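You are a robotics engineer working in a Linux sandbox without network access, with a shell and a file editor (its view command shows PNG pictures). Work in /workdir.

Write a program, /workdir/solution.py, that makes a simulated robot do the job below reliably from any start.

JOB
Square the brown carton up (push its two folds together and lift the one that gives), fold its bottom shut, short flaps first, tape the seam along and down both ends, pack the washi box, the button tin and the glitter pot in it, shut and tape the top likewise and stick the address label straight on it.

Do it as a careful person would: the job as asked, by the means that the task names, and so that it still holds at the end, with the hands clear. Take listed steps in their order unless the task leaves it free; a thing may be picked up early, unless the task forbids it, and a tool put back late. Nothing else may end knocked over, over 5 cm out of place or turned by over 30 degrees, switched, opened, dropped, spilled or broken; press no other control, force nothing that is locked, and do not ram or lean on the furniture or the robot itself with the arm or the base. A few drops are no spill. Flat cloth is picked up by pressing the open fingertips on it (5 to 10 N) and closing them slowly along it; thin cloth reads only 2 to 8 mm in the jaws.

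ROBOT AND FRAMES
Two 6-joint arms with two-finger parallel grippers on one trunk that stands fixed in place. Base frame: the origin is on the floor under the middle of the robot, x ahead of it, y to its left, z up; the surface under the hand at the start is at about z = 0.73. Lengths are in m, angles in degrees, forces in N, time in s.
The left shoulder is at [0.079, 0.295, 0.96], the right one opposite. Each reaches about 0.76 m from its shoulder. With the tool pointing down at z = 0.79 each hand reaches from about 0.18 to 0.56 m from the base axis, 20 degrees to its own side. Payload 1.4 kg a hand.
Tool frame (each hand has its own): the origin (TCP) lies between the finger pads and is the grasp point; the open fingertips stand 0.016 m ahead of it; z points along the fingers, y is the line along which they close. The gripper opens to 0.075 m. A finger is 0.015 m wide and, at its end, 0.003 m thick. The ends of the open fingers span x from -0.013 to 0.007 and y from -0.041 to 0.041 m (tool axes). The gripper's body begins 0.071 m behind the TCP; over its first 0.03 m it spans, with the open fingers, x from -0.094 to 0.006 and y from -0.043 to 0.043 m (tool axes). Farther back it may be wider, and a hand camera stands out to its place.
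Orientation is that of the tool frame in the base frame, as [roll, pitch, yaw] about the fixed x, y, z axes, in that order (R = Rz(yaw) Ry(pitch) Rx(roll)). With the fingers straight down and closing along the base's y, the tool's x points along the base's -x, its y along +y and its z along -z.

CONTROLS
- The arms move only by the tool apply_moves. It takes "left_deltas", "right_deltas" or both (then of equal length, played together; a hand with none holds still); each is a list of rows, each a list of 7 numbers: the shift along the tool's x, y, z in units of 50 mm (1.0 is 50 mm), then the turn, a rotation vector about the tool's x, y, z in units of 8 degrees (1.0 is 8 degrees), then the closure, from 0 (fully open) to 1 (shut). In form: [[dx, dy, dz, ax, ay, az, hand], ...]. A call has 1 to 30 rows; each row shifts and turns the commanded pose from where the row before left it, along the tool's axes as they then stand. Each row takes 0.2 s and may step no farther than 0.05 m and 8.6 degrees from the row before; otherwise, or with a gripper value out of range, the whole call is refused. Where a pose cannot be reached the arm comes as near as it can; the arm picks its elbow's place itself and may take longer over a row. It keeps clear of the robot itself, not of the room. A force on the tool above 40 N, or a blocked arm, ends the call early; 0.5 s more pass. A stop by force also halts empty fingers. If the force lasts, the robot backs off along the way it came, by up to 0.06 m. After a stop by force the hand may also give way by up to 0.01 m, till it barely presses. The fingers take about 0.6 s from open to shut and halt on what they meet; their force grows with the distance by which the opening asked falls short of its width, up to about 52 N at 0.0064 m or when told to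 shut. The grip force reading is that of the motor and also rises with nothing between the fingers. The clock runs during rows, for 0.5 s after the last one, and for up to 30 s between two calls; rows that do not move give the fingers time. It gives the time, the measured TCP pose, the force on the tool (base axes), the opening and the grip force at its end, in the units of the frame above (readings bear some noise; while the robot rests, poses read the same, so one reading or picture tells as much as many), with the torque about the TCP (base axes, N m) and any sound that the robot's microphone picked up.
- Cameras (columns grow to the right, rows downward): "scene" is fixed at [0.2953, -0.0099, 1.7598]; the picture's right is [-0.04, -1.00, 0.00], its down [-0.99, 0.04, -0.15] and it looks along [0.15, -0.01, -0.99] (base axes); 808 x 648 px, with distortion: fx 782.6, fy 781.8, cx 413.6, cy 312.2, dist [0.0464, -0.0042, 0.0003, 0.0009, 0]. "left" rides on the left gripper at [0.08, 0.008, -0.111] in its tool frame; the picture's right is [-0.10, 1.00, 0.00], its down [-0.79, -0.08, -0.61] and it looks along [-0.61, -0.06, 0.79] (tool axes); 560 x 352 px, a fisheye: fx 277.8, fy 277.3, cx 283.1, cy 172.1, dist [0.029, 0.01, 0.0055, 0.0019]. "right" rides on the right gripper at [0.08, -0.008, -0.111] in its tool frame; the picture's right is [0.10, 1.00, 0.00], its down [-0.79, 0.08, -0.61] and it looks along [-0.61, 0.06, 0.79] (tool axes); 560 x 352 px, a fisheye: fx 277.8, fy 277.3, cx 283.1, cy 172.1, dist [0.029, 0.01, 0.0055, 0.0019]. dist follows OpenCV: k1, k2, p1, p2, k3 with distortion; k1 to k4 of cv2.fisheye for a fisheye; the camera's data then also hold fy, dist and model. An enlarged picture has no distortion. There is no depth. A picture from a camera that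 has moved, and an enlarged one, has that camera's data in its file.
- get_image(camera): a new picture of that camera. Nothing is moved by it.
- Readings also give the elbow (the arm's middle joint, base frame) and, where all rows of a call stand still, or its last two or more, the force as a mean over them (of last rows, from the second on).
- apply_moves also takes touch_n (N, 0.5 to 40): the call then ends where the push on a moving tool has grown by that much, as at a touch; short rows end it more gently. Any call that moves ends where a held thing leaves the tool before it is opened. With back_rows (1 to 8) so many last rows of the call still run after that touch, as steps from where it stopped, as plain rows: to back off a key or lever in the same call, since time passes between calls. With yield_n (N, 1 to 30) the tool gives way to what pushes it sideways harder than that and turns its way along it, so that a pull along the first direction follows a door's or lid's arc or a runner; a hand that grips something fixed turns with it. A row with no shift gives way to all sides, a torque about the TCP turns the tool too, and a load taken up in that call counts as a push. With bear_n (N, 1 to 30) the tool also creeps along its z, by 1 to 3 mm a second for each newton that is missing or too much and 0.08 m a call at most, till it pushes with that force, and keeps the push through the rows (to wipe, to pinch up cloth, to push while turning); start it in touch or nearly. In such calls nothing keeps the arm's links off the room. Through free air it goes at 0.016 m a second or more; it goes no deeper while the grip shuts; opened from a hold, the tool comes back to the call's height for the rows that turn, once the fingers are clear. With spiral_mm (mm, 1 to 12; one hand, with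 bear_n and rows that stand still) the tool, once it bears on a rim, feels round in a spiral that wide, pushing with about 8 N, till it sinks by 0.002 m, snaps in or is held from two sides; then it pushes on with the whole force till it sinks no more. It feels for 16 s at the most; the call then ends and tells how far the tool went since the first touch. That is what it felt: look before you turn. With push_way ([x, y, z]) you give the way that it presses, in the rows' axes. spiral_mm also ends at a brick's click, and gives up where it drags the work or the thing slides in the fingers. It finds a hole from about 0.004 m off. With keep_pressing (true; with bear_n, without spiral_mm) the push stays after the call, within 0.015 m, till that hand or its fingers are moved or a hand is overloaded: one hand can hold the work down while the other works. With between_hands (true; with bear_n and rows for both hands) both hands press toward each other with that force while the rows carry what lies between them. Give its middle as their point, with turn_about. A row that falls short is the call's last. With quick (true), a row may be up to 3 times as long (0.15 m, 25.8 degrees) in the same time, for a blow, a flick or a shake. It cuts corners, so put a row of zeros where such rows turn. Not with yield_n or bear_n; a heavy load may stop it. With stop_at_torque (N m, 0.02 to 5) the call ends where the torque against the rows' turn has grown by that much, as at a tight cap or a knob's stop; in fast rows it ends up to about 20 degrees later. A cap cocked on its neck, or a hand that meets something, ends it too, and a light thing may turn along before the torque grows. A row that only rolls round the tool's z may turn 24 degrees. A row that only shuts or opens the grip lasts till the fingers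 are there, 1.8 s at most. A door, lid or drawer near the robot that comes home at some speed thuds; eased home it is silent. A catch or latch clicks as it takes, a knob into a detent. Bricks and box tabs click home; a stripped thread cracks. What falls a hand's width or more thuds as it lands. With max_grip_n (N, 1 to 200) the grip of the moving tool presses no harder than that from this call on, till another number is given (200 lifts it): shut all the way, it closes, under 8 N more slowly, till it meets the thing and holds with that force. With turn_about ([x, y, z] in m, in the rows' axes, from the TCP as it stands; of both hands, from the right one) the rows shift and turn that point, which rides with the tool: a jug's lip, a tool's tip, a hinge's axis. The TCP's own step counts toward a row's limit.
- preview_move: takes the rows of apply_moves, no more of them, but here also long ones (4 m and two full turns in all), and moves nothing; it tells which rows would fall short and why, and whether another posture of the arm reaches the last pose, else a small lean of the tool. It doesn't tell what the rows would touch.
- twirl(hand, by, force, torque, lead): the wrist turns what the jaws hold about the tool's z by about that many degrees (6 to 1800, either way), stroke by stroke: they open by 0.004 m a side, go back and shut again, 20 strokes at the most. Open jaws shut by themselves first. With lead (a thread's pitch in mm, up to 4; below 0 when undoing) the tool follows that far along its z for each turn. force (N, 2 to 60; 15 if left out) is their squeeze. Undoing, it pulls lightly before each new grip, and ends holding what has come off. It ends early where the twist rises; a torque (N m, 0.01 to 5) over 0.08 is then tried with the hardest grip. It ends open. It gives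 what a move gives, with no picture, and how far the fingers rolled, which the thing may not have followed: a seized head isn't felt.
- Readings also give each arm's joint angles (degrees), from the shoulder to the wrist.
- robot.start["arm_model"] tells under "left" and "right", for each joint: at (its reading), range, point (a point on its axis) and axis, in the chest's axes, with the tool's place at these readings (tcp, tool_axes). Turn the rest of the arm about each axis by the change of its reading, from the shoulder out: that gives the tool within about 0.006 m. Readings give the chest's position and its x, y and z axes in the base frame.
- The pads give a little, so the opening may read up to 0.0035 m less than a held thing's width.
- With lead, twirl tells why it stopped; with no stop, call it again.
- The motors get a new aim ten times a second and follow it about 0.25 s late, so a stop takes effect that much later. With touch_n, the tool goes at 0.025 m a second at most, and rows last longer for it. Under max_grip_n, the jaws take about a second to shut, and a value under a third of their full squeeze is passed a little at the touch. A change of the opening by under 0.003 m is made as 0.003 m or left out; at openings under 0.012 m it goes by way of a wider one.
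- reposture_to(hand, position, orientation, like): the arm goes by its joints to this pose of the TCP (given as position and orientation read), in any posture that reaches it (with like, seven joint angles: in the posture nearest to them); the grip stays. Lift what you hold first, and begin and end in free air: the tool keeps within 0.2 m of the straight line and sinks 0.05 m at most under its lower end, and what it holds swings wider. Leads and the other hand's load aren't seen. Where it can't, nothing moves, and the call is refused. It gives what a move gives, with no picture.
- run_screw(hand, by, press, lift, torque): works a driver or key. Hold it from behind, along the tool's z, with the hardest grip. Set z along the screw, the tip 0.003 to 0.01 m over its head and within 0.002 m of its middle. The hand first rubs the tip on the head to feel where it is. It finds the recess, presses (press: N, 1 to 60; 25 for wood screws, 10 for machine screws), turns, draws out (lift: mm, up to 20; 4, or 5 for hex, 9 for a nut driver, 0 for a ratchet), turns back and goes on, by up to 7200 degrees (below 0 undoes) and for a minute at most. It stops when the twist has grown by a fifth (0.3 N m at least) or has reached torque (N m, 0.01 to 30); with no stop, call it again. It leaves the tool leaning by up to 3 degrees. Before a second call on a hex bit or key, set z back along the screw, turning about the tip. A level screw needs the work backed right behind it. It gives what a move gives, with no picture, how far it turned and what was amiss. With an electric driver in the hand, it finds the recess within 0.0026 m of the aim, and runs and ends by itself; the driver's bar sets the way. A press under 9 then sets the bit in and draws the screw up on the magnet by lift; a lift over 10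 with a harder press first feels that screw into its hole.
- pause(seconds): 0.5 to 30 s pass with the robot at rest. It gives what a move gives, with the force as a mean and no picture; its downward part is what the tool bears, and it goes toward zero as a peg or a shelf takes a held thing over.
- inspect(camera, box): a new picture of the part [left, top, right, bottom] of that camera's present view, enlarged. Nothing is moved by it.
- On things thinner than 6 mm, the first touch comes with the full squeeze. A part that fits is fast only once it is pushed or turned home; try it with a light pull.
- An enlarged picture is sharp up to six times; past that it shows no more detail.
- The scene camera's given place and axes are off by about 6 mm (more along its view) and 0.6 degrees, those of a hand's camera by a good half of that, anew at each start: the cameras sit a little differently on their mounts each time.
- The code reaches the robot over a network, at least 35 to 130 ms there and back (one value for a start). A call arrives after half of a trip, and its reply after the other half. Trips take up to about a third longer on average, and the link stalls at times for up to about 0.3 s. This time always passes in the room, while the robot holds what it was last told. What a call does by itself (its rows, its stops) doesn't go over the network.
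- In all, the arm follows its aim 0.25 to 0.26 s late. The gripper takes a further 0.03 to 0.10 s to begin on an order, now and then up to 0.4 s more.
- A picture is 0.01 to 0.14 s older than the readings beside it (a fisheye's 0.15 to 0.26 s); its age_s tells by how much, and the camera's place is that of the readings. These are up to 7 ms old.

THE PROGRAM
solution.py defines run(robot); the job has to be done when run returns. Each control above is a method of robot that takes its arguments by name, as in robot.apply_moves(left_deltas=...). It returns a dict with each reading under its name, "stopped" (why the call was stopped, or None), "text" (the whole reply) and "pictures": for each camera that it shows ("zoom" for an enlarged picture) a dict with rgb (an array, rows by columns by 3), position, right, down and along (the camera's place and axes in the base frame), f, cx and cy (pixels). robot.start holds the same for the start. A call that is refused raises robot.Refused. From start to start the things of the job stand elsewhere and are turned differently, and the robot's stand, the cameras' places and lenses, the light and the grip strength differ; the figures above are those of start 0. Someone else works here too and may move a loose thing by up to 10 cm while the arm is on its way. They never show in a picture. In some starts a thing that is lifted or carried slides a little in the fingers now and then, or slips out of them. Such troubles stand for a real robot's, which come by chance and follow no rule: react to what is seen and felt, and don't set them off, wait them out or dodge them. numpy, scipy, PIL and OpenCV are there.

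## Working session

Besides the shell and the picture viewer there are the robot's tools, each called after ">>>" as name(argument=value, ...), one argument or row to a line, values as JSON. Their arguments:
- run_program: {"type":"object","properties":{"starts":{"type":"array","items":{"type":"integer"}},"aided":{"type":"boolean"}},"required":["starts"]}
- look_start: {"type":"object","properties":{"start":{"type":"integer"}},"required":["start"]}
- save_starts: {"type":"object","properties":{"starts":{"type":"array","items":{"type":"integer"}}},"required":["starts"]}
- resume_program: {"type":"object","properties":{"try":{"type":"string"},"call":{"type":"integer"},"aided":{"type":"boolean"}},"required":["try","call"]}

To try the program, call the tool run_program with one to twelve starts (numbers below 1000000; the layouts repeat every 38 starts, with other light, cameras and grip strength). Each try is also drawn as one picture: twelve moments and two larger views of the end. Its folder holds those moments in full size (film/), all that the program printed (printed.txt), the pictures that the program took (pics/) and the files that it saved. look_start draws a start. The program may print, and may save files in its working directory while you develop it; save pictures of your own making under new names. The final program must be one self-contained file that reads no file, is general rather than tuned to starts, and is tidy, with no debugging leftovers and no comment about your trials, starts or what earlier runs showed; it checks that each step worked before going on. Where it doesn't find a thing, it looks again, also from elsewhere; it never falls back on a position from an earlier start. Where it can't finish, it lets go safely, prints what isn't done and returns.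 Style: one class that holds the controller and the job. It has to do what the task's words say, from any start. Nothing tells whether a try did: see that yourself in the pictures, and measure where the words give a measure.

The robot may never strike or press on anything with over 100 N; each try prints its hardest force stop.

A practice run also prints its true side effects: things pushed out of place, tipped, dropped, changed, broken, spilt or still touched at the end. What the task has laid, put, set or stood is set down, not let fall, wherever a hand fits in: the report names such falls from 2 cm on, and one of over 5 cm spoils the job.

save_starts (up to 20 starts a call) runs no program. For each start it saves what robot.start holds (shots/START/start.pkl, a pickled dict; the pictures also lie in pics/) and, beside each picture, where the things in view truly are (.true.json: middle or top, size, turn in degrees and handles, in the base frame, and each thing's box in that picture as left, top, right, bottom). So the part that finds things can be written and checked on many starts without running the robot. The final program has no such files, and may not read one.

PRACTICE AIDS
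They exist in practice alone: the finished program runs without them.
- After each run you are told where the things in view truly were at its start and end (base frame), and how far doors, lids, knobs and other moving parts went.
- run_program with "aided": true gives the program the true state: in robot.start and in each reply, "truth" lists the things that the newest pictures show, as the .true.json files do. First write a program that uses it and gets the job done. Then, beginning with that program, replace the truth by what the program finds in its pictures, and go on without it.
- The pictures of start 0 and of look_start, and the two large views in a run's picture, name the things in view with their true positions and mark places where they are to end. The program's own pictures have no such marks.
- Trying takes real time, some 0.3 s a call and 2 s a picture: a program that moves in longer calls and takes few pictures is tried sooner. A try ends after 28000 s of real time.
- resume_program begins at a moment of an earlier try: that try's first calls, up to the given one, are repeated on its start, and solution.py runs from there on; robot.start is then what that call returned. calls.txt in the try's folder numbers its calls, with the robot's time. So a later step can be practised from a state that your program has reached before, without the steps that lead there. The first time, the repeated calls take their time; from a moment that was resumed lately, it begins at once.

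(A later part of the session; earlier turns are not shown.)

```bash
cd /workdir && dev/keep.sh >/dev/null 2>&1; cat src/40_carton.py
```

```text
    # The carton

    def plant(self, hand):
        """Lowers the fingertips in small steps till they lag behind their aim or bear on something."""
        least, free = np.inf, self.now[hand + '_contact_force'][2]
        for _ in range(16):
            self.shift(**{hand: -0.003 * Z})
            lag = self.lag(hand)[2]
            if lag - least > 0.004 or self.now[hand + '_contact_force'][2] > min(free, 4) + 13:
                return self.tip_of(hand)[2]
            least = min(least, lag + 0.001)
        raise InterruptedError('the fingertips did not meet the table')

    def fork(self):
        """Parts the right hand's fingers: the outer one is to push the fold, the inner one keeps it from climbing."""
        self.closure['right'], self.pivot['right'] = 1 - FORK / SPAN, FINGERTIP * Z - FORK / 2 * Y

    def catch_fold(self, spot, along):
        """Pushes the right hand's fingertip from a spot against the fold. False where it passes over it."""
        axes = self.goal['right'][1]
        self.move(right=[self.reaching('right', spot - 0.01 * along + up * Z, axes) for up in (0.03, 0)])
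        for _ in range(2):
            self.shift(right=0.005 * along)
            self.trim('right')
        slack = (self.tip_of('left') - self.tip_of('right')) @ along - 2 * (HALF_LENGTH + HALF_WIDTH)
        for step in (slack + 0.035, 0.01, 0.01, 0.01, 0.01, 0.01):
            self.shift(0.005, right=step * along)
            if self.lag('right') @ along < -0.015:
                return True
        return False

    def raise_fold(self, along, most):
        """Presses the folds together and lifts the right one.

        Returns 0 where the carton has opened, 1 where it stayed flat and -1 where the finger slipped over it."""
        def station(angle, force):
            raised = start['right'] + 0.16 * ((1 - cos(angle)) * along + (sin(angle) - sin(2)) * Z)
            return {'left': (*tip(start['left'], self.goal['left'][1]), -0.75 * force * along),
                    'right': (*self.reaching('right', raised, self.goal['right'][1]), force * along)}

        start = {hand: self.tip_of(hand) - self.lag(hand) * Z for hand in HANDS}
        for angle, force in ((2, 10), (5, 12), (8, 0.8 * most), (9, most), (14, 16), (22, 13), (32, 9), (45, 5)):
            start['left'][2] += np.clip((self.now['left_contact_force'][2] - 11) / 4000, -0.001, 0.003)
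            self.move(0.008, 3, **station(angle, force))
            apart = (self.lag('left') - self.lag('right')) @ along
            if apart < -0.03 and angle > 14:
                raise InterruptedError('the finger slipped off the half open carton')
            if not -0.03 < apart < 0.015:
                self.through([station(lower, 0) for lower in np.linspace(angle, 8, 3)], 0.012)
                return np.sign(apart)
        return 0

    def slide_flat(self, place):
        """Draws the flat carton to a place under two fingertips."""
        def station(middle, yaw, up):
            points = {hand: middle + turn(Z, yaw) @ [-0.03, along, up] for hand, along in (('left', 0.04), ('right', -0.19))}
            return {hand: tip(point, leaning(hand, 12, np.interp(point[0], [0.24, 0.33], [-8, 18]))) for hand, point in points.items()}

        middle, yaw = self.middle, self.yaw
        self.closure.update(left=SHUT, right=SHUT)
        self.swing(**station(middle, yaw, 0.16))
        self.move(**station(middle, yaw, 0.035))
        self.trim(*HANDS)
        self.move(**station(middle, yaw, 0.022))
        depth = {hand: self.plant(hand) - TABLE for hand in HANDS}
        self.move(0.012, **{hand: [(*station(middle + (place - middle) * part, yaw * (1 - part), depth[hand])[hand], -9 * Z)
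                                   for part in (0, 0.33, 0.67, 1)] for hand in HANDS})
        self.shift(0.012, **{hand: -self.lag(hand) * [1, 1, 0] for hand in HANDS})
        self.lift(0.12, *HANDS)

    def stop_fold(self, gap):
        """Plants the left fingertips a gap away from the carton's left fold. Returns how far across the carton they stand."""
        def pose(across, lean, forward, roll, up=0):
            return tip(self.at(across, HALF_LENGTH + gap, up), leaning('left', lean, forward, self.yaw) @ turn(Z, roll))

        def room(stance):
            position, axes = pose(*stance)
            tube = distance(balls(position, axes, SHUT), Block(self.at(0, gap, 0.16), self.yaw, (0.256, 0.23))) - HAND_BALLS[:, 3]
            free = min(clearance(position + aside * Y, axes, self.others('carton'), SHUT) + aside / 2 for aside in (0, 0.02))
            return (min(free, tube[6:].min() + 0.015, (margin('left', position, axes) - 3) / 300, 0.018)
                    - abs(np.subtract(stance, (0, 32, 8, 0))) @ [0.04, 1e-4, 1e-4, 1e-4])

        stance = max(product((0, -0.025, 0.025), (24, 32, 40), (8, 20, 32), (0, -15, -30)), key=room)
        self.closure['left'] = SHUT
        self.swing(left=pose(*stance, 0.16))
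        self.move(left=pose(*stance, 0.028))
        self.trim('left')
        self.shift(left=-0.01 * Z)
        self.plant('left')
        return stance[0]

    def open_tube(self, across):
        """Opens the flat carton half way, trying the fold at several heights. Returns where its lower right fold is."""
        spot, along, axes = self.at(across, -0.289, 0), turn(Z, self.yaw) @ Y, leaning('right', 20, 0, self.yaw)
        self.closure['right'] = SHUT
        self.swing(right=tip(spot + 0.16 * Z, axes))
        self.move(right=tip(spot + 0.028 * Z, axes))
        self.trim('right')
        self.shift(right=-0.014 * Z)
        spot[2] = self.plant('right') + 0.012 + 0.16 * sin(self.shear - 5) * (self.shear > 9)
        self.lift(0.04, 'right')
        self.fork()
        step = -0.0025
        for attempt in range(8):
            higher = self.raise_fold(along, min(19 + 2 * attempt, 25)) if self.catch_fold(spot, along) else -1
            if not higher:
                return self.tip_of('right') - self.lag('right') - 0.16 * sin(45) * (Z - along)
            step = step if higher * step > 0 else higher * max(0.7 * abs(step), 0.001)
            spot[2] += step
        raise InterruptedError('the carton did not open')

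    def square_up(self, gap):
        """Opens the carton into a tube and bends it past square, so that it springs back to nearly square."""
        def wall(angle):
            return 0.16 * (sin(angle) * Z - cos(angle) * along)

        def corner(angle, squeeze=0, press=0):
            part, lean = (np.interp(angle, [45, 85], ends) for ends in ([1, 0.94], [20, 32]))
            return (*self.reaching('right', hinge + part * wall(angle), leaning('right', lean, 5, self.yaw)),
                    squeeze * along - press * unit(wall(angle)))

        def on_top(angle, press=0, inboard=0.11, up=0):
            return (*tip(flat(hinge) + wall(angle) + inboard * along + (stop[2] + 0.007 + up) * Z, leaning('left', 34, 25, self.yaw)),
                    -press * unit(wall(angle)))

        along, across = turn(Z, self.yaw) @ Y, self.stop_fold(gap)
        stop = self.tip_of('left')
        if self.shear < 20:
            hinge = self.open_tube(across)
        else:
            self.fork()
            hinge = self.at(across, gap - HALF_LENGTH - 0.008, -0.006)
            position, axes, _ = corner(self.shear)
            position = position - (gap + 0.012) * along
            self.swing(right=(position + 0.06 * Z, axes))
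            self.trim('right')
            self.move(0.012, right=[(position, axes)] + [corner(angle, 4) for angle in np.linspace(self.shear, 58, 3)])
        self.move(0.012, right=[corner(58, 4), corner(72, 3, 1), corner(85, 1, 4), corner(95, 0, 5)])
        for _ in range(4):
            if self.now['right_contact_force'][2] < 9:
                hinge[2] -= 0.003
                self.move(right=corner(95, 0, 5))
        away = [(*tip(stop + aside * along + up * Z, self.goal['left'][1]), 0 * Z)
                for aside, up in ((0.01, 0.004), (0.024, 0.012), (0.03, 0.09), (0.05, 0.12))]
        self.move(0.02, left=away + [on_top(95, 0, 0.26, 0.03), on_top(95, up=0.03)])
        self.move(0.008, left=on_top(95, 10))
        stages = ((105, 10), (115, 9), (125, 6), (135, 3))
        self.move(0.012, left=[on_top(*stage) for stage in stages], right=[corner(angle, 0, 4) for angle, _ in stages])
        self.wait(15)
        self.move(0.015, left=[on_top(angle, 3) for angle in (120, 105, 92)], right=[corner(angle, 0, 3) for angle in (120, 105, 92)])
        self.move(0.015, left=on_top(90, up=0.05), right=(corner(88)[0] + 0.05 * Z, *corner(88)[1:]))
        self.pivot['right'] = FINGERTIP * Z

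    def stand_up(self):
        """Takes the lying tube by its upper flap and rears it onto its far end."""
        def held(crease, pitch, yaw=0):
            axes = axes_from(turn(Z, yaw) @ turn(Y, pitch) @ X, -turn(Z, yaw) @ Y)
            return crease - 0.05 * axes[:, 2], axes

        def reared(angle):
            return self.place - HALF_WIDTH * X + turn(Y, angle) @ [-FLAP - WALL - 0.004, 0, 0.16]

        crease, yaw = self.at(-WALL / 2, -0.16 * cos(self.shear), 0.16 * sin(self.shear) + 0.004), self.yaw
        ahead, axes = turn(Z, yaw) @ X, held(crease, 28, yaw)[1]
        mouth = crease - 0.047 * ahead + 0.01 * Z
        self.closure['right'] = OPEN
        steep = held(crease, np.interp(crease[0], [0.35, 0.41], [45, 28]), yaw)[1]
        self.swing(right=(mouth - 0.065 * ahead + 0.1 * Z, steep))
        self.move(right=(mouth - 0.065 * ahead + 0.005 * Z, steep))
        self.trim('right')
        self.move(0.012, right=(mouth, axes))
        self.grip(20, right=SHUT)
        try:
            self.move(0.015, right=[held(crease + 0.05 * Z - 0.03 * ahead, 42, yaw)] + [
                held(reared(angle), pitch) for angle, pitch in ((30, 55), (45, 68), (60, 80), (75, 82), (90, 82))])
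        finally:
            self.grip(right=0.5)
            self.shift(right=-0.065 * self.goal['right'][1][:, 2])

    def clasp(self, axle, yaw, reach, force=0):
        """Poses of both hands, their fingertips facing each other along an axle."""
        along = turn(Z, yaw) @ Y
        axes = {hand: leaning(hand, 40, 12, 0.8 * yaw) if SIDE[hand] * yaw > 0
                else leaning(hand, 40 + 0.15 * abs(yaw), 12 + 0.45 * abs(yaw)) for hand in HANDS}
        return {hand: (*tip(axle + SIDE[hand] * reach * along, axes[hand]), -SIDE[hand] * force * along) for hand in HANDS}

    def through(self, stations, step=0.02):
        return self.move(step, **{hand: [station[hand] for station in stations] for hand in HANDS})

    def turn_over(self, offset):
        """Lifts the carton between the fingertips, off its middle, so that its bottom swings down, and rolls it onto the table.

        Where no tape shows on top, an earlier go has left the carton on its side."""
        def held(ahead, height, reach=HALF_LENGTH, force=12):
            return self.clasp(landing + ahead * X + height * Z, 0, reach, force)

        upended = self.taped_share(self.find_carton(UPENDED), 0.015, 1.8 * HALF_LENGTH) > 0.5
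        axle = self.at(-offset, 0, -0.087) if upended else self.at(0.003, 0, -0.1)
        landing = np.array([self.place[0], -0.34, TABLE])
        self.closure.update(left=SHUT, right=SHUT)
        self.swing(**self.clasp(axle + 0.135 * Z, self.yaw, HALF_LENGTH + 0.05))
        self.move(**self.clasp(axle, self.yaw, HALF_LENGTH + 0.03))
        self.trim(*HANDS)
        self.through([self.clasp(axle + up * Z, self.yaw, HALF_LENGTH, force) for up, force in ((0, 0), (0, 12), (0.085, 12))], 0.008)
        self.through([held(-0.08, 0.175), held(-0.085, 0.153)], 0.012)
        self.wait(1.5)
        self.through([held(-0.045, 0.131), held(-0.005, 0.106), held(0.018, 0.082), held(0.018, 0.082, force=0)], 0.008)
        self.expect_carton(landing)
        self.through([held(0.018, 0.084, HALF_LENGTH + 0.035, 0), held(0.018, 0.21, HALF_LENGTH + 0.05, 0)])

    def slide(self, place, by):
        """Takes the standing carton between the fingertips, draws it to a place and turns it.

        Returns the angle by which it was turned, which the reach of the arms may keep below the one asked."""
        grip = wrap(self.yaw + np.clip(by, -16, 16), 90) - np.clip(by, -16, 16)
        half = HALF_LENGTH if abs(wrap(grip - self.yaw, 180)) < 45 else HALF_WIDTH
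        by = np.clip(grip + by, -48, 48) - grip
        middle, clear = self.middle - 0.028 * Z, 0.065 + 0.045 * cos(self.flaps.min())
        way = (place - middle) * [1, 1, 0]
        self.closure.update(left=SHUT, right=SHUT)
        self.swing(**self.clasp(middle + clear * Z, grip, half + 0.035))
        self.move(**self.clasp(middle, grip, half + 0.028))
        self.trim(*HANDS)
        self.move(0.012, **self.clasp(middle, grip, half - 0.01))
        self.through([self.clasp(middle + way * part, grip + by * part, half - 0.01) for part in np.linspace(0.2, 1, 5)]
                     + [self.clasp(middle + way, grip + by, half + 0.025)], 0.012)
        self.expect_carton(place)
        self.move(**self.clasp(middle + way + clear * Z, grip + by, half + 0.03))
        return by

    def arrange(self, place, by):
        """Brings the standing carton to a place and turns it by an angle, in as many goes as it takes."""
        for _ in range(8):
            if abs(by) < 8 and np.linalg.norm((self.middle - place)[:2]) < 0.022:
                return
            before = self.yaw
            asked = self.slide(place, by)
            self.find_carton()
            by -= asked + wrap(self.yaw - before - asked, 180)
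        raise RuntimeError('the carton could not be brought into place')

    def at(self, across, along, up):
        """A point given from the middle of the carton's rim, or of its lower wall while it lies."""
        return self.middle + turn(Z, self.yaw) @ [across, along, up]

    def spread_long_flaps(self):
        """Bends the long flaps a little outward, so that the short ones pass between them."""
        def station(across, up):
            return {'left': tip(self.at(-across, 0.03, up), leaning('left', 38, 0, self.yaw)),
                    'right': tip(self.at(across, 0.03, up), leaning('right', 30, 25, self.yaw))}

        self.closure.update(left=SHUT, right=SHUT)
        self.swing(left=tip(self.at(-0.055, 0.11, 0.12), leaning('left', 38, 0)),
                   right=tip(self.at(0.04, -0.08, 0.12), leaning('right', 30, 25)))
        self.through([station(0.05, 0.11), station(0.05, 0.06)])
        self.through([station(0.106, 0.06), station(0.05, 0.06), station(0.05, 0.11)], 0.012)

    def beside(self, hand, along, up):
        """A point given from the middle of the rim, toward the wall that faces a hand."""
        return self.middle + turn(Z, wrap(self.yaw, 90)) @ [0, SIDE[hand] * along, up]

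    def fold_lone_flap(self, half, deepest, hand, other):
        """Bends one flap in, while the other hand backs the opposite wall."""
        def station(angle, radius, out, up):
            points = {hand: (half - radius * sin(angle), radius * cos(angle)), other: (half + out, up)}
            return {name: tip(self.beside(name, *point), leaning(name, 32, 15)) for name, point in points.items()}

        self.closure.update(left=SHUT, right=SHUT)
        self.swing(**station(-30, 0.11, 0.04, 0.09))
        self.move(**station(-35, 0.06, 0.03, -0.018))
        self.trim(*HANDS)
        for angles in ((-20, -5, 10, 25), (40, 55), np.linspace(70, min(deepest, 115), 3)):
            self.through([station(angle, 0.05, np.interp(angle, [-20, 10, 100], [0.012, 0, 0.008]), -0.018) for angle in angles], 0.012)
            self.urge(*HANDS)
        self.wait(10)
        self.push.update(left=0 * Z, right=0 * Z)
        self.through([station(70, 0.06, 0.03, -0.018), station(20, 0.12, 0.04, 0.1)])

    def fold_pair(self, half, deepest):
        """Bends two opposite flaps in with the inner fingers."""
        def station(angle, further=0):
            radius = further + np.interp(angle, [0, 30, 90, 150], [0.056, 0.05, 0.05, 0.06])
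            axes = {hand: leaning(hand, np.interp(angle, [90, 150], [28, 16]), 15, wrap(self.yaw, 90)) for hand in HANDS}
            return {hand: (*tip(self.beside(hand, half - radius * sin(angle), radius * cos(angle))
                                + SIDE[hand] * SPAN / 2 * axes[hand][:, 1], axes[hand]), 0 * Z) for hand in HANDS}

        self.closure.update(left=OPEN, right=OPEN)
        self.swing(**station(-20, 0.06))
        self.move(**station(-30))
        self.trim(*HANDS)
        self.through([station(angle) for angle in range(-20, 41, 15)], 0.012)
        if (self.lag('left') - self.lag('right'))[1] > 0.05:
            self.through([station(-30), station(-20, 0.06)])
            raise InterruptedError('the flaps are jammed')
        self.through([station(angle) for angle in np.linspace(55, deepest, 7)], 0.012)
        self.urge(*HANDS)
        self.wait(10)
        self.through([station(angle) for angle in np.linspace(deepest, 40, 5)] + [station(20, 0.07)])

    def fold_flaps(self):
        """Folds the two flaps that face the hands, the bottom's short ones so far that they spring back to level."""
        if abs(self.yaw) < 45:
            angles, half, deepest = self.flaps[:2], HALF_LENGTH, 151 if self.level == UPENDED else 115
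        else:
            angles, half, deepest = self.flaps[[3, 2] if self.yaw > 0 else [2, 3]], HALF_WIDTH, 98
        if np.ptp(angles) > 25:
            self.fold_lone_flap(half - 0.002, deepest, *(HANDS[flap] for flap in np.argsort(angles)))
        else:
            self.fold_pair(half - 0.002, deepest)

    def fold_near_flap_first(self):
        """Folds the long flaps over short ones that the goods have kept from being bent far.

        The right hand holds the short flaps down till the near flap covers them, then fetches the far one."""
        def near(angle, radius=0.066, force=0, lean=0):
            return (*tip(self.at(radius * sin(angle) - 0.086, 0.058, radius * cos(angle)), leaning('left', 32, lean, self.yaw)),
                    force * turn(Z, self.yaw) @ [cos(angle), 0, -sin(angle)])

        def far(angle, radius=0.06, force=0):
            axes = leaning('right', 35, np.interp(angle, [20, 90], [24, 10]), self.yaw)
            return (*tip(self.at(0.086 - radius * sin(angle), 0.03, radius * cos(angle)), axes),
                    force * turn(Z, self.yaw) @ [-cos(angle), 0, -sin(angle)])

        bar, ahead, pull = slanting('right', 50, 10, self.yaw), turn(Z, self.yaw) @ X, 3
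        self.closure.update(left=SHUT, right=SHUT)
        self.swing(left=near(-21, 0.14), right=tip(self.at(0.03, 0.052, 0.12), bar))
        self.trim(*HANDS)
        self.move(0.015, left=near(-28, 0.085), right=tip(self.at(0.034, 0.052, -0.022), bar))
        self.move(0.008, left=[near(-19, 0.061), near(-6, 0.052), near(20, 0.05), near(56, 0.056)],
                  right=[(*self.goal['right'], -force * ahead) for force in (0, 0, 1, 2)])
        slip = np.clip(-self.lag('left') @ ahead, 0, 0.025) * ahead
        self.move(right=(*tip(self.at(0.04, 0, 0.12), bar), 0 * Z))
        self.swing(right=far(0, 0.13))
        self.move(right=[(position + slip, axes) for position, axes, _ in (far(-18, 0.12), far(-36, 0.072))] + [far(-18)])
        self.move(0.008, left=[near(60, 0.062, 2), near(68, force=4), near(78, force=6), near(92, force=9)],
                  right=[far(-6, force=2), far(0, force=3), far(0, force=2), far(-3)])
        position, axes, push = near(92, 0.06, 13, 28)
        self.move(0.008, left=(position + np.clip(self.lag('left')[2], -0.01, 0.014) * Z, axes, push))
        for angle, force in ((15, 1), (35, 3), (42, 3), (50, 4), (62, 5), (76, 6), (92, 8)):
            position, axes, push = far(angle, np.interp(angle, [15, 50, 76], [0.06, 0.048, 0.052]), force)
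            push -= pull * min(1.4 * cos(angle), 1) * ahead
            self.move(0.012, left=(*self.goal['left'], -0.6 * flat(push) - 15 * Z), right=(position, axes, push))
            pull = np.clip(pull + 250 * self.lag('right') @ ahead, 0, 12)
        self.wait(10)
        self.move(left=near(25, 0.1, lean=15), right=far(20, 0.11))
```

```bash
cd /workdir && cat src/20_ctl.py; cat dev/fl dev/lg2 dev/sm
```

```text
class Packer:
    """Drives both arms through the job. A move that is stopped raises InterruptedError,
    and a step that cannot be finished RuntimeError."""

    def __init__(self, robot):
        self.robot = robot
        self.now = robot.start
        self.aim = {hand: self.pose(hand) for hand in HANDS}
        self.closure = {hand: OPEN for hand in HANDS}
        self.goal = dict(self.aim)
        self.sag = {hand: (np.zeros(3), np.eye(3)) for hand in HANDS}
        self.push = {hand: np.zeros(3) for hand in HANDS}
        self.pivot = {hand: FINGERTIP * Z for hand in HANDS}
        self.load = {hand: (np.zeros(3), np.zeros(3)) for hand in HANDS}
        self.adrift = set()
        self.hold = self.gun_home = self.laid_label = None
        self.label_pressed = False
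        self.things, self.wood, self.taken_from = {'trunk': Block(0.855 * Z, 0, (0.32, 0.94, 1))}, {}, {}
        self.eye_error = np.zeros(3)
        self.track = self.steer = 0

    # Moving

    def pose(self, hand):
        axes = Rotation.from_euler('xyz', self.now[hand + '_orientation'], degrees=True).as_matrix()
        return np.array(self.now[hand + '_position'], float), axes

    def tip_of(self, hand):
        position, axes = self.pose(hand)
        return position + axes @ self.pivot[hand]

    def reaching(self, hand, point, axes):
        """The pose that puts the hand's working point at a point."""
        return point - axes @ self.pivot[hand], axes

    def play(self, poses, **limits):
        count = max(map(len, poses.values()), default=0)
        for first in range(0, count, 30):
            deltas = {}
            for hand, way in poses.items():
                rows = deltas[hand + '_deltas'] = []
                for position, axes in way[first:first + 30]:
                    at, facing = self.aim[hand]
                    rows.append([*(facing.T @ (position - at) / 0.05).tolist(),
                                 *(turn_vector(facing.T @ axes) / 8).tolist(), float(self.closure[hand])])
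                    self.aim[hand] = position, axes
            self.now = self.robot.apply_moves(**deltas, **limits)
            shortfalls = [text for key, text in self.now.items() if ' hand out' in key]
            self.adrift.update(HANDS if shortfalls or self.now['stopped'] else ())
            if self.now['stopped'] or any(count > 1 or 'short by 0.0 m' not in text for text in shortfalls):
                for hand in poses:
                    self.aim[hand] = self.goal[hand] = self.pose(hand)
                raise InterruptedError(self.now['stopped'] or 'a pose was out of reach')

    def move(self, step=0.03, degrees=7, **ways):
        """Takes each named hand straight through a pose or a list of poses, in step with the other.

        A pose may carry a third item, the force with which the hand pushes from there on."""
        ways = {hand: way if isinstance(way, list) else [way] for hand, way in ways.items()}
        poses = {hand: [self.aim[hand]] for hand in ways}
        for index in range(max(map(len, ways.values()), default=0)):
            legs = {}
            for hand, way in ways.items():
                position, axes, *push = way[min(index, len(way) - 1)]
                self.push[hand] = push[0] if push else self.push[hand]
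                self.goal[hand] = position, axes = eased(hand, position, axes, self.pivot[hand])
                droop, twist = self.sag[hand]
                position, axes = eased(hand, position + droop, twist @ axes, self.pivot[hand])
                position, axes = pushing(hand, position, axes, [(self.pivot[hand], self.push[hand]), self.load[hand]])
                at, facing = poses[hand][-1]
                legs[hand] = at, facing, position - at, turn_vector(facing.T @ axes)
            count = max(1, *(int(np.ceil(max(np.linalg.norm(shift) / step, np.linalg.norm(roll) / degrees) - 1e-6))
                             for _, _, shift, roll in legs.values()))
            for hand, (at, facing, shift, roll) in legs.items():
                poses[hand] += [(at + part * shift, facing @ Rotation.from_rotvec(part * roll, degrees=True).as_matrix())
                                for part in np.arange(1, count + 1) / count]
        self.play({hand: way[1:] for hand, way in poses.items()})

    def swing(self, **goals):
        """Takes each named hand to a pose by its joints, through free air."""
        ends = {}
        for hand, goal in goals.items():
            self.sag[hand], self.push[hand] = (np.zeros(3), np.eye(3)), np.zeros(3)
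            self.goal[hand] = eased(hand, *goal[:2], self.pivot[hand])
            end = pushing(hand, *self.goal[hand], [self.load[hand]])
            ends[hand] = np.clip(joints(hand, *self.aim[hand])[0], *JOINT_RANGE.T), joints(hand, *end)[0]
        for count in range(1, 200):
            poses = {hand: [self.aim[hand]] + swept(hand, *ends[hand], count) for hand in ends}
            if all(np.linalg.norm(p[0] - q[0]) < 0.045 and np.linalg.norm(turn_vector(p[1].T @ q[1])) < 8.3
                   for way in poses.values() for p, q in zip(way, way[1:])):
                break
        self.play({hand: way[1:] for hand, way in poses.items()})

    def shift(self, step=0.03, **shifts):
        self.move(step, **{hand: (self.goal[hand][0] + by, self.goal[hand][1]) for hand, by in shifts.items()})

    def lift(self, height, *hands):
        """Ends the hands' push and raises them."""
        self.push.update({hand: np.zeros(3) for hand in hands})
        self.shift(**{hand: height * Z for hand in hands})

    def lag(self, hand):
        """How far the working point is off its goal."""
        position, axes = self.goal[hand]
        return self.tip_of(hand) - position - axes @ self.pivot[hand]

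    def trim(self, *hands):
        """Measures how far the soft arms hang off their goal in free air, and allows for it from here on."""
        for hand in hands:
            (position, axes), (wanted, facing), (droop, twist) = self.pose(hand), self.goal[hand], self.sag[hand]
            self.sag[hand] = droop + 0.8 * (wanted - position), twist @ Rotation.from_rotvec(
                0.8 * turn_vector(facing @ axes.T), degrees=True).as_matrix()
        self.move(**{hand: self.goal[hand] for hand in hands})

    def urge(self, *hands):
        """Has the hands push harder, so that they make up their lag against something springy."""
        self.move(0.008, **{hand: (*self.goal[hand], self.push[hand] - 280 * self.lag(hand).clip(-0.018, 0.018)) for hand in hands})

    def grip(self, force=200, **closures):
        """Works the fingers. Where that is stopped, they do not stay closed on anything."""
        wider = {hand: min(closure, self.closure[hand]) for hand, closure in closures.items()}
        self.closure.update(closures)
        try:
            self.play({hand: [self.aim[hand]] for hand in closures}, max_grip_n=force)
        except InterruptedError:
            self.closure.update(wider)
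            self.play({hand: [self.aim[hand]] for hand in closures})
            raise

    def wait(self, seconds):
        self.now = self.robot.pause(seconds=seconds)

    def park(self, *hands):
        """Takes the hands up and aside, out of the scene camera's view."""
        away = {hand: PARKED[hand] for hand in hands or HANDS if not self.parked(hand)}
        if away:
            self.swing(**away)
        for hand in sorted(self.adrift.intersection(hands or HANDS)):
            self.realign(hand)

    def parked(self, hand):
        return np.linalg.norm(self.goal[hand][0] - PARKED[hand][0]) < 0.001

    def realign(self, hand):
        """Gives a parked hand its pose outright: after a stop it is only roughly known where it aims."""
        self.aim[hand] = position, axes = PARKED[hand]
        self.adrift.remove(hand)
        self.now = self.robot.reposture_to(hand=hand, position=position.tolist(), like=list(self.now[hand + '_joint angles']),
                                           orientation=Rotation.from_matrix(axes).as_euler('xyz', degrees=True).tolist())
#!/bin/bash
# compact log: dev/fl RUN FROM TO  (lag and force of each hand, flap angles of the upper end)
cd /workdir; python3 - "$@" <<'P'
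import sys,re
run,a,b=sys.argv[1],int(sys.argv[2]),int(sys.argv[3]);on=False;cur=None;line='';lev=sys.argv[4] if len(sys.argv)>4 else 'B'
for l in open(f'runs/{run}/log.txt'):
    l=re.sub(r'\[ +','[',re.sub(r' +',' ',l)).strip()
    m=re.match(r'(\d+) ',l)
    if m: on=a<=int(m.group(1))<=b
    if not on: continue
    m=re.match(r'(\d+) \d+ (\S+) (\w) (\[.*?\]) e (\[.*?\]) \[.*?\] F (\[.*?\]) o (\d+) m (-?\d+)(.*)',l)
    w=re.match(r'wall (\S+) B \[(.*?)\] T \[(.*?)\] \[(.*?)\] (\S+) (\S+)',l)
    if m:
        if m.group(1)!=cur: line and print(line);line=f'{m.group(1)} {m.group(2)[-7:]}';cur=m.group(1)
        q=re.search(r'up to (\d+)',m.group(9))
        line+=f' {m.group(3)} e{m.group(5)} F{m.group(6)}'+(f' m{m.group(8)}' if int(m.group(8))<5 else '')+(' L'+q.group(1) if q and m.group(3)=='r' else ' STOP' if 'stopped' in m.group(9) else '')
    elif w: line+=f" | {w.group(2+(lev=='T'))} {w.group(4).replace('0.','')} {w.group(5)[:-2]}"
    elif l.startswith(('carton','trouble')):
        line and print(line);line=l[:70];cur=None
        if l.startswith('carton'): lev=l[7]
print(line)
P
#!/bin/bash
# dev/lg2 RUN FROM TO [width]
cd /workdir; sed 's/\[ */[/g; s/  */ /g; s/-999/?/g; s/^ //' runs/$1/log.txt | awk -v a=$2 -v b=$3 '$1~/^[0-9]+$/{p=($1>=a&&$1<=b)} p' | cut -c1-${4:-125}
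#!/bin/bash
# summary of a run's log: dev/sm 076_start13 [pattern]
cd /workdir; sed 's/\[ */[/g; s/  */ /g; s/-999/?/g; s/array//g; s/np.float64//g' runs/$1/log.txt | grep -E "${2:-^ (carton|trouble|held|eye|gun|taped|thing|packed|recover|draw|label|LABEL)|stopped|out of|leant}" | grep -v "recover:" | cut -c1-${3:-170}
```

```bash
cd /workdir && cat src/80_job.py; diff <(cat src/[1-9]*.py) tmp/final_132.py
```

```text
    # The job

    def recover(self):
        """Draws the hands back after a stop, and puts down what they still carry."""
        for height in (0.06, 0.04, 0.02, 0):
            self.sag = {hand: (np.zeros(3), np.eye(3)) for hand in HANDS}
            try:
                self.lift(height, *(hand for hand in HANDS if not self.parked(hand)))
                if self.hold is not None and self.now['right_opening'] > 0.01:
                    self.swing(right=self.gun_grasp(self.gun_rest, self.hold, 0.1))
                    self.lay_gun(self.gun_rest)
                self.hold, self.pivot['right'], self.load['right'] = None, FINGERTIP * Z, (0 * Z, 0 * Z)
                for hand, (position, axes) in list(self.taken_from.items()):
                    if self.now[hand + '_opening'] > 0.01:
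                        self.travel(hand, position + 0.06 * Z, axes)
                        self.set_down(hand, (position, axes))
                self.taken_from.clear()
                self.rise(*HANDS)
                return self.park()
            except (InterruptedError, self.robot.Refused):
                continue

    def insist(self, what, step, done, tries=4):
        """Repeats a step till a look shows that it has worked."""
        for _ in range(tries):
            try:
                step()
            except InterruptedError:
                self.recover()
            if done():
                return
        raise RuntimeError(f'{what} did not work')

    def find_goods(self):
        """Looks where the feeder and the goods that are not yet packed are."""
        self.find_label()
        for name in GOODS.keys() & self.things.keys():
            self.find_thing(name)

    def prepare(self):
        """Looks the table over, chooses the work place and clears the tape gun from it."""
        self.survey()
        self.gun = self.gun_rest = gun_at(np.clip(self.edge + 0.07, 0.3, 0.4), -0.65, 24)
        self.label = np.array([self.edge + 0.27, 0.2, LABEL_HEIGHT]), 0
        self.find_label()
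        mat = feeder_parts(*self.label)[0]
        self.things.update({name: Block(mat.top + size[2] * Z, 0, size) for name, size in GOODS.items()},
                           carton=Block(np.array([self.edge + 0.18, -0.24, TABLE]), 0, (0, 0, 0)))
        self.find_carton(LYING)
        self.calibrate()
        self.find_goods()
        nearest = min(self.things[name].top[1] - np.hypot(*self.things[name].size[:2]) / 2 for name in (*GOODS, 'feeder'))
        front = np.array([self.edge, np.clip(nearest - 0.19, -0.21, -0.15), TABLE])
        self.place = np.r_[np.clip(min(max(self.edge + 0.15, 0.435), self.edge + distance(front, self.things['leaflet']) - 0.2), 0.405, 0.47), front[1:]]
        self.bring_gun(self.gun_rest)

    def work_on_carton(self, what, step, done, *levels):
        """Repeats a step till a look at the carton shows that it has worked."""
        if not done():
            self.insist(what, step, lambda: self.find_carton(*levels) and done(), 7)

    def open_carton(self):
        def attempt():
            for _ in range(3):
                if self.shear < 20 and (np.linalg.norm(self.middle - place) > 0.025 or abs(self.yaw) > 10):
                    self.slide_flat(place)
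                    self.find_carton()
            self.square_up(next(gaps))

        place = np.r_[min(max(self.edge + 0.08, 0.415), self.place[0]), self.place[1:]]
        gaps = iter((0.018, 0.027, 0.014, 0.033) * 2)
        self.find_carton()
        self.work_on_carton('squaring the carton', attempt, lambda: self.shear > 75)
        self.work_on_carton('standing the carton up', self.stand_up, lambda: self.level == UPENDED, LYING, UPENDED)

    def fold(self):
        def squarely(step, yaw=8):
            if abs(wrap(yaw - self.yaw, 180)) > 17 or np.linalg.norm((self.middle - self.place)[:2]) > 0.035:
                self.arrange(self.place, wrap(yaw - self.yaw, 180))
            step()

        def short_flaps():
            if self.flaps[2:].max() > next(limits, -4):
                squarely(self.spread_long_flaps)
                self.find_carton()
            squarely(self.fold_flaps)

        def long_flaps():
            if (self.level == UPRIGHT or self.flaps[:2].min() < 70) and self.flaps[2:].max() < 35:
                squarely(self.fold_near_flap_first)
            else:
                squarely(self.fold_flaps, 84)

        limits = iter([1 if self.level == UPRIGHT else 5])
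        self.work_on_carton('folding the short flaps', short_flaps, lambda: self.flaps[:2].min() > 45)
        self.work_on_carton('folding the long flaps', long_flaps, lambda: self.flaps[2:].min() > 35)

    def tape(self):
        """Tapes the seam from each end in turn. Where the tape does not take, the roller is run a little to either side."""
        def attempt():
            self.bring_gun(self.gun_rest)
            self.find_carton()
            self.fold()
            self.arrange(self.place, wrap(HEADING - self.yaw, 180))
            self.track = track + next(asides)
            self.tape_half()

        for by in (0, -180):
            self.arrange(self.place, wrap(HEADING - self.yaw, 180) + by)
            track, asides = self.track, iter((0, 0, 0.012, -0.012, 0, 0.024, -0.024, 0))
            self.insist('taping', attempt, self.half_taped, 8)

    def close_bottom(self):
        self.fold()
        self.tape()

    def turn_carton_over(self):
        self.arrange(self.place, wrap(HEADING - self.yaw, 180))
        offsets = iter((0.018, 0.03, 0.04, 0.05) * 2)
        self.work_on_carton('turning the carton over', lambda: self.turn_over(next(offsets)),
                            lambda: self.flaps[2:].max() < 35, UPENDED, UPRIGHT)
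        self.level = UPRIGHT

    def pack_goods(self):
        """Packs the goods in their order, but those within reach before one that lies behind them."""
        while rest := [name for name in GOODS if name in self.things]:
            self.find_goods()
            self.pack(next((name for name in rest if self.best_reach(name, self.things[name])[0] >= 1), rest[-1]))

    def close_top(self):
        self.find_carton()
        self.arrange(self.place, wrap(HEADING - self.yaw, 180))
        self.fold()
        self.tape()

    def put_gun_back(self):
        self.find_carton()
        self.arrange(self.place, 0)
        self.bring_gun(self.gun_home)

    def work(self):
        steps = [self.prepare, self.open_carton, self.close_bottom, self.turn_carton_over, self.pack_goods, self.close_top,
                 self.stick_label, self.put_gun_back]
        try:
            while steps:
                steps[0]()
                steps.pop(0)
            self.park()
        except (RuntimeError, InterruptedError, self.robot.Refused) as trouble:
            print(f'Stopped because {trouble}. Not done:', ', '.join(step.__name__.replace('_', ' ') for step in steps))
            self.recover()
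609c609
<         self.things, self.wood, self.taken_from = {'trunk': Block(0.855 * Z, 0, (0.32, 0.94, 1))}, {}, {}
---
>         self.things, self.wood, self.taken_from = {}, {}, {}
930,931c930,931
<             points = {hand: middle + turn(Z, yaw) @ [-0.03, along, up] for hand, along in (('left', 0.04), ('right', -0.19))}
<             return {hand: tip(point, leaning(hand, 12, np.interp(point[0], [0.24, 0.33], [-8, 18]))) for hand, point in points.items()}
---
>             return {hand: tip(middle + turn(Z, yaw) @ [-0.03, along, 0] + up * Z, leaning(hand, 12, 18))
>                     for hand, along in (('left', 0.04), ('right', -0.19))}
1147c1147
<             self.through([station(angle, 0.05, np.interp(angle, [-20, 10, 100], [0.012, 0, 0.008]), -0.018) for angle in angles], 0.012)
---
>             self.through([station(angle, 0.06, np.interp(angle, [-20, 10, 100], [0.012, -0.004, 0.008]), -0.018) for angle in angles], 0.012)
1156c1156
<             radius = further + np.interp(angle, [0, 30, 90, 150], [0.056, 0.05, 0.05, 0.06])
---
>             radius = further + np.interp(angle, [40, 90, 150], [0.06, 0.05, 0.06])
1423c1423
<         offset = [0.45 * (width - length) - 0.005 * (lean > 50), 0, FINGERTIP * cos(lean) - 0.011 - 0.2 * height]
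---
>         offset = [0.45 * (width - length), 0, FINGERTIP * cos(lean) - 0.011 - 0.2 * height]
1439c1439
<         return max((*self.best_grasp(hand, name, thing, (20, 29, 36, 42, 47, 52)), hand) for hand in HANDS)
---
>         return max((*self.best_grasp(hand, name, thing, (20, 29, 36, 42, 47)), hand) for hand in HANDS)
1446,1447c1446
<         hover = np.interp(lean, [42, 52], [0.065, 0.048])
<         self.travel(hand, position + hover * Z, axes)
---
>         self.travel(hand, position + 0.065 * Z, axes)
1491c1490
<         best = -6, None, None
---
>         best = 0, None, None
1582,1583c1581
<         # The hand barely fits: its body passes the flaps' tips first, and then, after a step aside, its camera.
<         entry, low = (across / 2, along + (-0.02 if lean else 0.02)), 0.087 - GOODS[name][2]
---
>         entry = 0.8 * along - 0.007
1586c1584
<         self.travel('right', *over(*entry, 0.19))
---
>         self.travel('right', *over(0, entry, 0.19))
1588,1589c1586
<         self.move(0.02, right=over(*entry, low))
<         self.move(0.012, right=over(across, along, low))
---
>         self.move(0.02, right=[over(0, entry, 0.08), over(across, along, 0.065)])
1591c1588
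<         self.move(0.02, right=[over(*entry, 0.08), over(*entry, 0.19)])
---
>         self.move(0.02, right=[over(0, entry, 0.08), over(0, entry, 0.19)])
1645c1642
<         axes = frame @ turn(X, -tilt) @ turn(Y, -way.slope * np.sign(way.side)) @ turn(Z, way.side) @ axes_from(Y, way.flip * X)
---
>         axes = frame @ turn(Y, -way.slope * np.sign(way.side)) @ turn(X, -tilt) @ turn(Z, way.side) @ axes_from(Y, way.flip * X)
1875c1872
<             if (self.level == UPRIGHT or self.flaps[:2].min() < 70) and self.flaps[2:].max() < 35:
---
>             if self.level == UPRIGHT and self.flaps[2:].max() < 35:
```

```bash
cd /workdir && for r in 136_start213 136_start186 136_start193; do echo == $r; dev/sm $r "^ (carton|trouble)" 150 | head -24; done
```

```text
== 136_start213
 carton L [496 -209] 0 2 [0 0 0 0] err [12 -14] -0.3
 carton L [482 -197] 0 2 [0 0 0 0] err [-2 -2] -0.3
 carton L [420 -210] 0 2 [0 0 0 0] err [-2 -1] 0.4
 carton L [418 -202] -3 92 [0 0 0 0] err [-2 1] -0.4
 carton B [464 -193] -5 83 [0 2 -2 4] err [-1 -12] -0.6
 carton B [466 -195] -7 88 [90 86 -4 0] err [-1 -4] -0.6
 carton B [467 -213] -46 94 [90 86 -2 0] err [1 2] -0.4
 carton B [479 -210] 86 86 [86 90 2 -2] err [-6 0] 0.7
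 carton B [482 -243] 88 87 [88 90 54 2] err [-6 1] 0.0
 carton B [467 -210] 85 87 [90 90 56 2] err [-7 1] -0.3
 carton B [454 -239] 49 88 [90 90 48 4] err [-4 4] -0.1
 carton B [481 -213] 87 87 [88 90 54 2] err [-6 1] -0.3
 carton B [458 -204] 68 89 [90 90 48 4] err [-2 4] -0.7
 carton B [436 -237] 62 89 [90 90 44 6] err [-2 6] -0.1
 carton B [476 -212] 83 89 [90 90 52 2] err [-5 1] -0.1
 carton B [453 -245] 74 88 [90 90 48 4] err [-5 3] 0.1
 carton B [473 -209] 85 89 [88 90 52 4] err [-5 3] -0.2
 carton B [439 -254] 82 89 [86 90 52 2] err [-5 2] -0.3
 carton B [470 -210] 83 91 [88 90 52 2] err [0 1] 0.1
 carton B [438 -281] 90 91 [88 90 52 2] err [-2 1] -0.4
== 136_start186
 carton L [464 -243] 2 6 [0 0 0 0] err [1 -7] -0.1
 carton L [459 -242] 2 6 [0 0 0 0] err [-4 -6] -0.1
 carton L [414 -153] 0 4 [0 0 0 0] err [-5 -6] 0.7
 carton L [408 -182] -8 93 [0 0 0 0] err [-5 -5] -0.1
 carton B [440 -142] -4 89 [-2 0 -2 2] err [-1 -6] 1.0
 carton B [439 -141] -3 89 [90 70 0 -2] err [-2 -6] 1.4
 carton B [451 -143] 43 88 [90 82 0 -2] err [-1 -3] 1.3
 carton B [459 -155] 88 87 [90 82 2 -2] err [-4 -6] 1.0
 carton B [462 -195] 88 89 [68 86 62 -2] err [-2 -9] 0.8
 carton B [450 -151] 85 89 [68 86 66 0] err [-3 -6] 1.0
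 carton B [430 -207] 88 89 [90 86 52 2] err [-3 -4] 0.9
 carton B [448 -151] 84 92 [68 90 58 0] err [-5 -5] 0.3
 carton B [426 -223] 90 88 [88 88 52 2] err [-1 -4] 0.6
 carton B [447 -152] 85 88 [68 86 56 0] err [-4 -5] 0.4
 carton B [429 -206] 86 91 [88 88 52 2] err [-3 -4] 0.3
 carton B [447 -153] 83 93 [68 90 58 0] err [-5 -5] 0.1
 carton B [429 -198] 81 88 [68 86 64 -2] err [-3 -9] 0.6
 carton B [451 -153] 82 89 [68 86 58 0] err [-4 -6] 0.4
 carton B [420 -207] 84 88 [68 86 60 -2] err [-2 -9] 0.7
 carton B [449 -155] 84 87 [86 86 60 -2] err [-5 -8] 1.1
 carton B [426 -201] 80 87 [68 86 62 -2] err [-2 -10] 0.9
== 136_start193
 carton L [476 -201] 12 2 [0 0 0 0] err [-2 -2] -0.1
 carton L [478 -202] 12 2 [0 0 0 0] err [0 -3] -0.1
 carton L [425 -197] 3 2 [0 0 0 0] err [0 -3] -0.3
 carton L [419 -189] -2 93 [0 0 0 0] err [0 -1] -0.1
 carton B [465 -194] 1 82 [0 0 0 0] err [0 -14] -0.1
 carton B [465 -199] 0 88 [90 78 -2 -4] err [0 -5] 0.0
 carton B [466 -202] 44 88 [90 82 -2 -2] err [3 -3] -0.3
 carton B [480 -210] 88 92 [90 82 0 0] err [-5 -4] 0.1
 carton B [485 -224] -88 88 [86 90 2 52] err [3 -1] -0.6
 carton B [466 -284] -88 88 [86 88 2 52] err [3 -1] -0.6
 carton B [468 -204] 84 88 [88 86 52 2] err [3 -1] -0.6
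 carton B [461 -252] 83 88 [90 88 52 2] err [3 -2] -0.2
 carton B [468 -206] 85 88 [90 88 52 2] err [3 -1] -0.3
 carton B [444 -265] -90 90 [86 88 6 52] err [-1 -1] 0.3
 carton B [466 -205] 85 90 [90 88 52 6] err [1 -1] 0.1
 carton B [444 -248] 85 88 [90 86 52 6] err [2 -1] -0.1
 carton B [467 -206] 85 88 [90 86 52 6] err [3 -2] -0.4
 carton B [441 -270] 86 88 [90 86 52 6] err [1 -1] -0.2
 carton B [467 -205] 86 88 [90 88 52 6] err [3 -1] -0.3
 carton B [454 -250] 84 88 [88 86 52 6] err [3 -1] -0.3
```

```bash
cd /workdir && grep -n "fold_pair\|fold_lone" runs/136_start213/log.txt | awk '{print $1,$2,$4}' | sed 's/^[0-9]*://' | awk '{print $1}' | uniq | tr '\n' ' ' | cut -c1-300; echo; dev/fl 136_start213 104 140 B
```

```text
130 131 132 133 134 137 156 157 158 159 160 163 174 175 176 177 179 181 184 195 196 197 198 200 202 205 208 209 210 211 213 215 218 229 230 231 232 234 236 239 250 251 252 253 255 257 260 271 272 273 274 276 278 281 

104 _fol:mo l e[-1 -4 7] F[-3 20 11] r e[11 2 -3] F[3 -13 -2] | 0,0,0,0 389,-183,817 -90
105 _fol:mo l e[-2 -4 7] F[-2 22 11] r e[14 4 -3] F[1 -14 0] | 0,0,0,0 39,-186,814 -90
106 _fol:mo l e[-2 -4 7] F[1 17 11] r e[13 2 -3] F[2 -13 -1] | 0,0,0,0 39,-186,814 -90
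107 _fol:mo l e[-2 -3 6] F[0 17 13] r e[10 1 -1] F[4 -11 -1] | 0,0,0,0 389,-186,814 -91
108 _fol:mo l e[-1 -3 6] F[2 13 13] r e[9 0 -1] F[2 -8 0] | 0,0,0,0 388,-186,814 -91
109 _fol:mo l e[0 -2 5] F[-4 13 12] r e[6 -1 -1] F[1 -5 -1] | 0,0,0,0 387,-187,814 -91
110 e_up:mo r e[3 -3 5] F[3 -4 12] | 0,0,1,0 383,-189,815 -93
111 e_up:mo l e[2 -5 3] F[-4 5 -2] | 0,0,1,0 383,-188,814 -93
112 e_up:mo l e[-5 -3 1] F[-5 8 21] | 0,0,1,0 383,-188,813 -93
113 e_up:mo l e[-1 -14 5] F[2 -4 2] r e[-2 -14 2] F[1 -8 14] | 0,0,1,0 375,-201,814 -93
115 e_up:mo l e[-1 -8 5] F[-4 6 6] r e[4 -10 -1] F[-4 0 -1] | 0,0,1,0 378,-2,813 -93
116 e_up:mo l e[2 -6 1] F[-2 4 -2] r e[5 -2 -1] F[0 0 -2] | 0,0,1,0 378,-2,813 -93
117 park:sw l e[5 -1 2] F[2 -2 3] r e[3 3 0] F[1 -1 1]
carton L [418 -202] -3 92 [0 0 0 0] err [-2 1] -0.4
120 d_up:sw r e[-2 -1 -3] F[0 2 1]
121 d_up:mo r e[-4 -6 -2] F[-1 0 1]
122 d_up:tr r e[0 3 -2] F[-1 -2 -1]
123 d_up:mo r e[1 2 -1] F[-1 0 2]
124 d_up:gr r e[7 -1 14] F[0 -1 2] | 0,0,1,-21 385,-192,814 -99
125 d_up:mo r e[4 7 4] F[-7 -2 -2] m4 | 0,0,1,8 468,-182,903 -95
126 d_up:gr r e[4 7 4] F[-8 -2 -2] m4 | 0,0,1,1 465,-182,901 -94
127 d_up:sh r e[1 4 -1] F[6 2 3]
128 park:sw r e[-1 3 -2] F[0 -3 2]
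carton B [464 -193] -5 83 [0 2 -2 4] err [-1 -12] -0.6
130 pair:sw l e[2 0 1] F[-7 3 -3] r e[0 -1 2] F[-5 4 -4]
131 pair:mo l e[-6 3 -5] F[7 -3 2] r e[-5 -1 0] F[5 -4 1]
132 pair:tr l e[2 -1 -1] F[5 -2 0] r e[2 -2 0] F[2 -2 0]
133 pair:th l e[6 3 7] F[-4 8 3] r e[6 -3 2] F[4 -6 4] | 33,34,-2,-2 467,-186,901 -94
134 pair:th l e[10 -18 15] F[0 -1 4] r e[5 10 7] F[-1 2 5] | 138,128,-2,-2 466,-195,901 -95
135 urge:mo l e[1 1 -3] F[-6 2 -1] r e[3 4 3] F[0 4 3] | 161,136,-2,-2 464,-194,901 -94
137 pair:th l e[8 -5 3] F[7 -4 1] r e[10 -3 -2] F[-2 1 -2] | 101,84,-1,-2 467,-191,901 -96
138 park:sw l e[-1 -1 0] F[2 0 2] r e[2 1 0] F[-1 -2 3]
carton B [466 -195] -7 88 [90 86 -4 0] err [-1 -4] -0.6
140 lide:sw l e[-3 2 -3] F[-7 4 -2] r e[1 -1 2] F[-4 2 -2]
```

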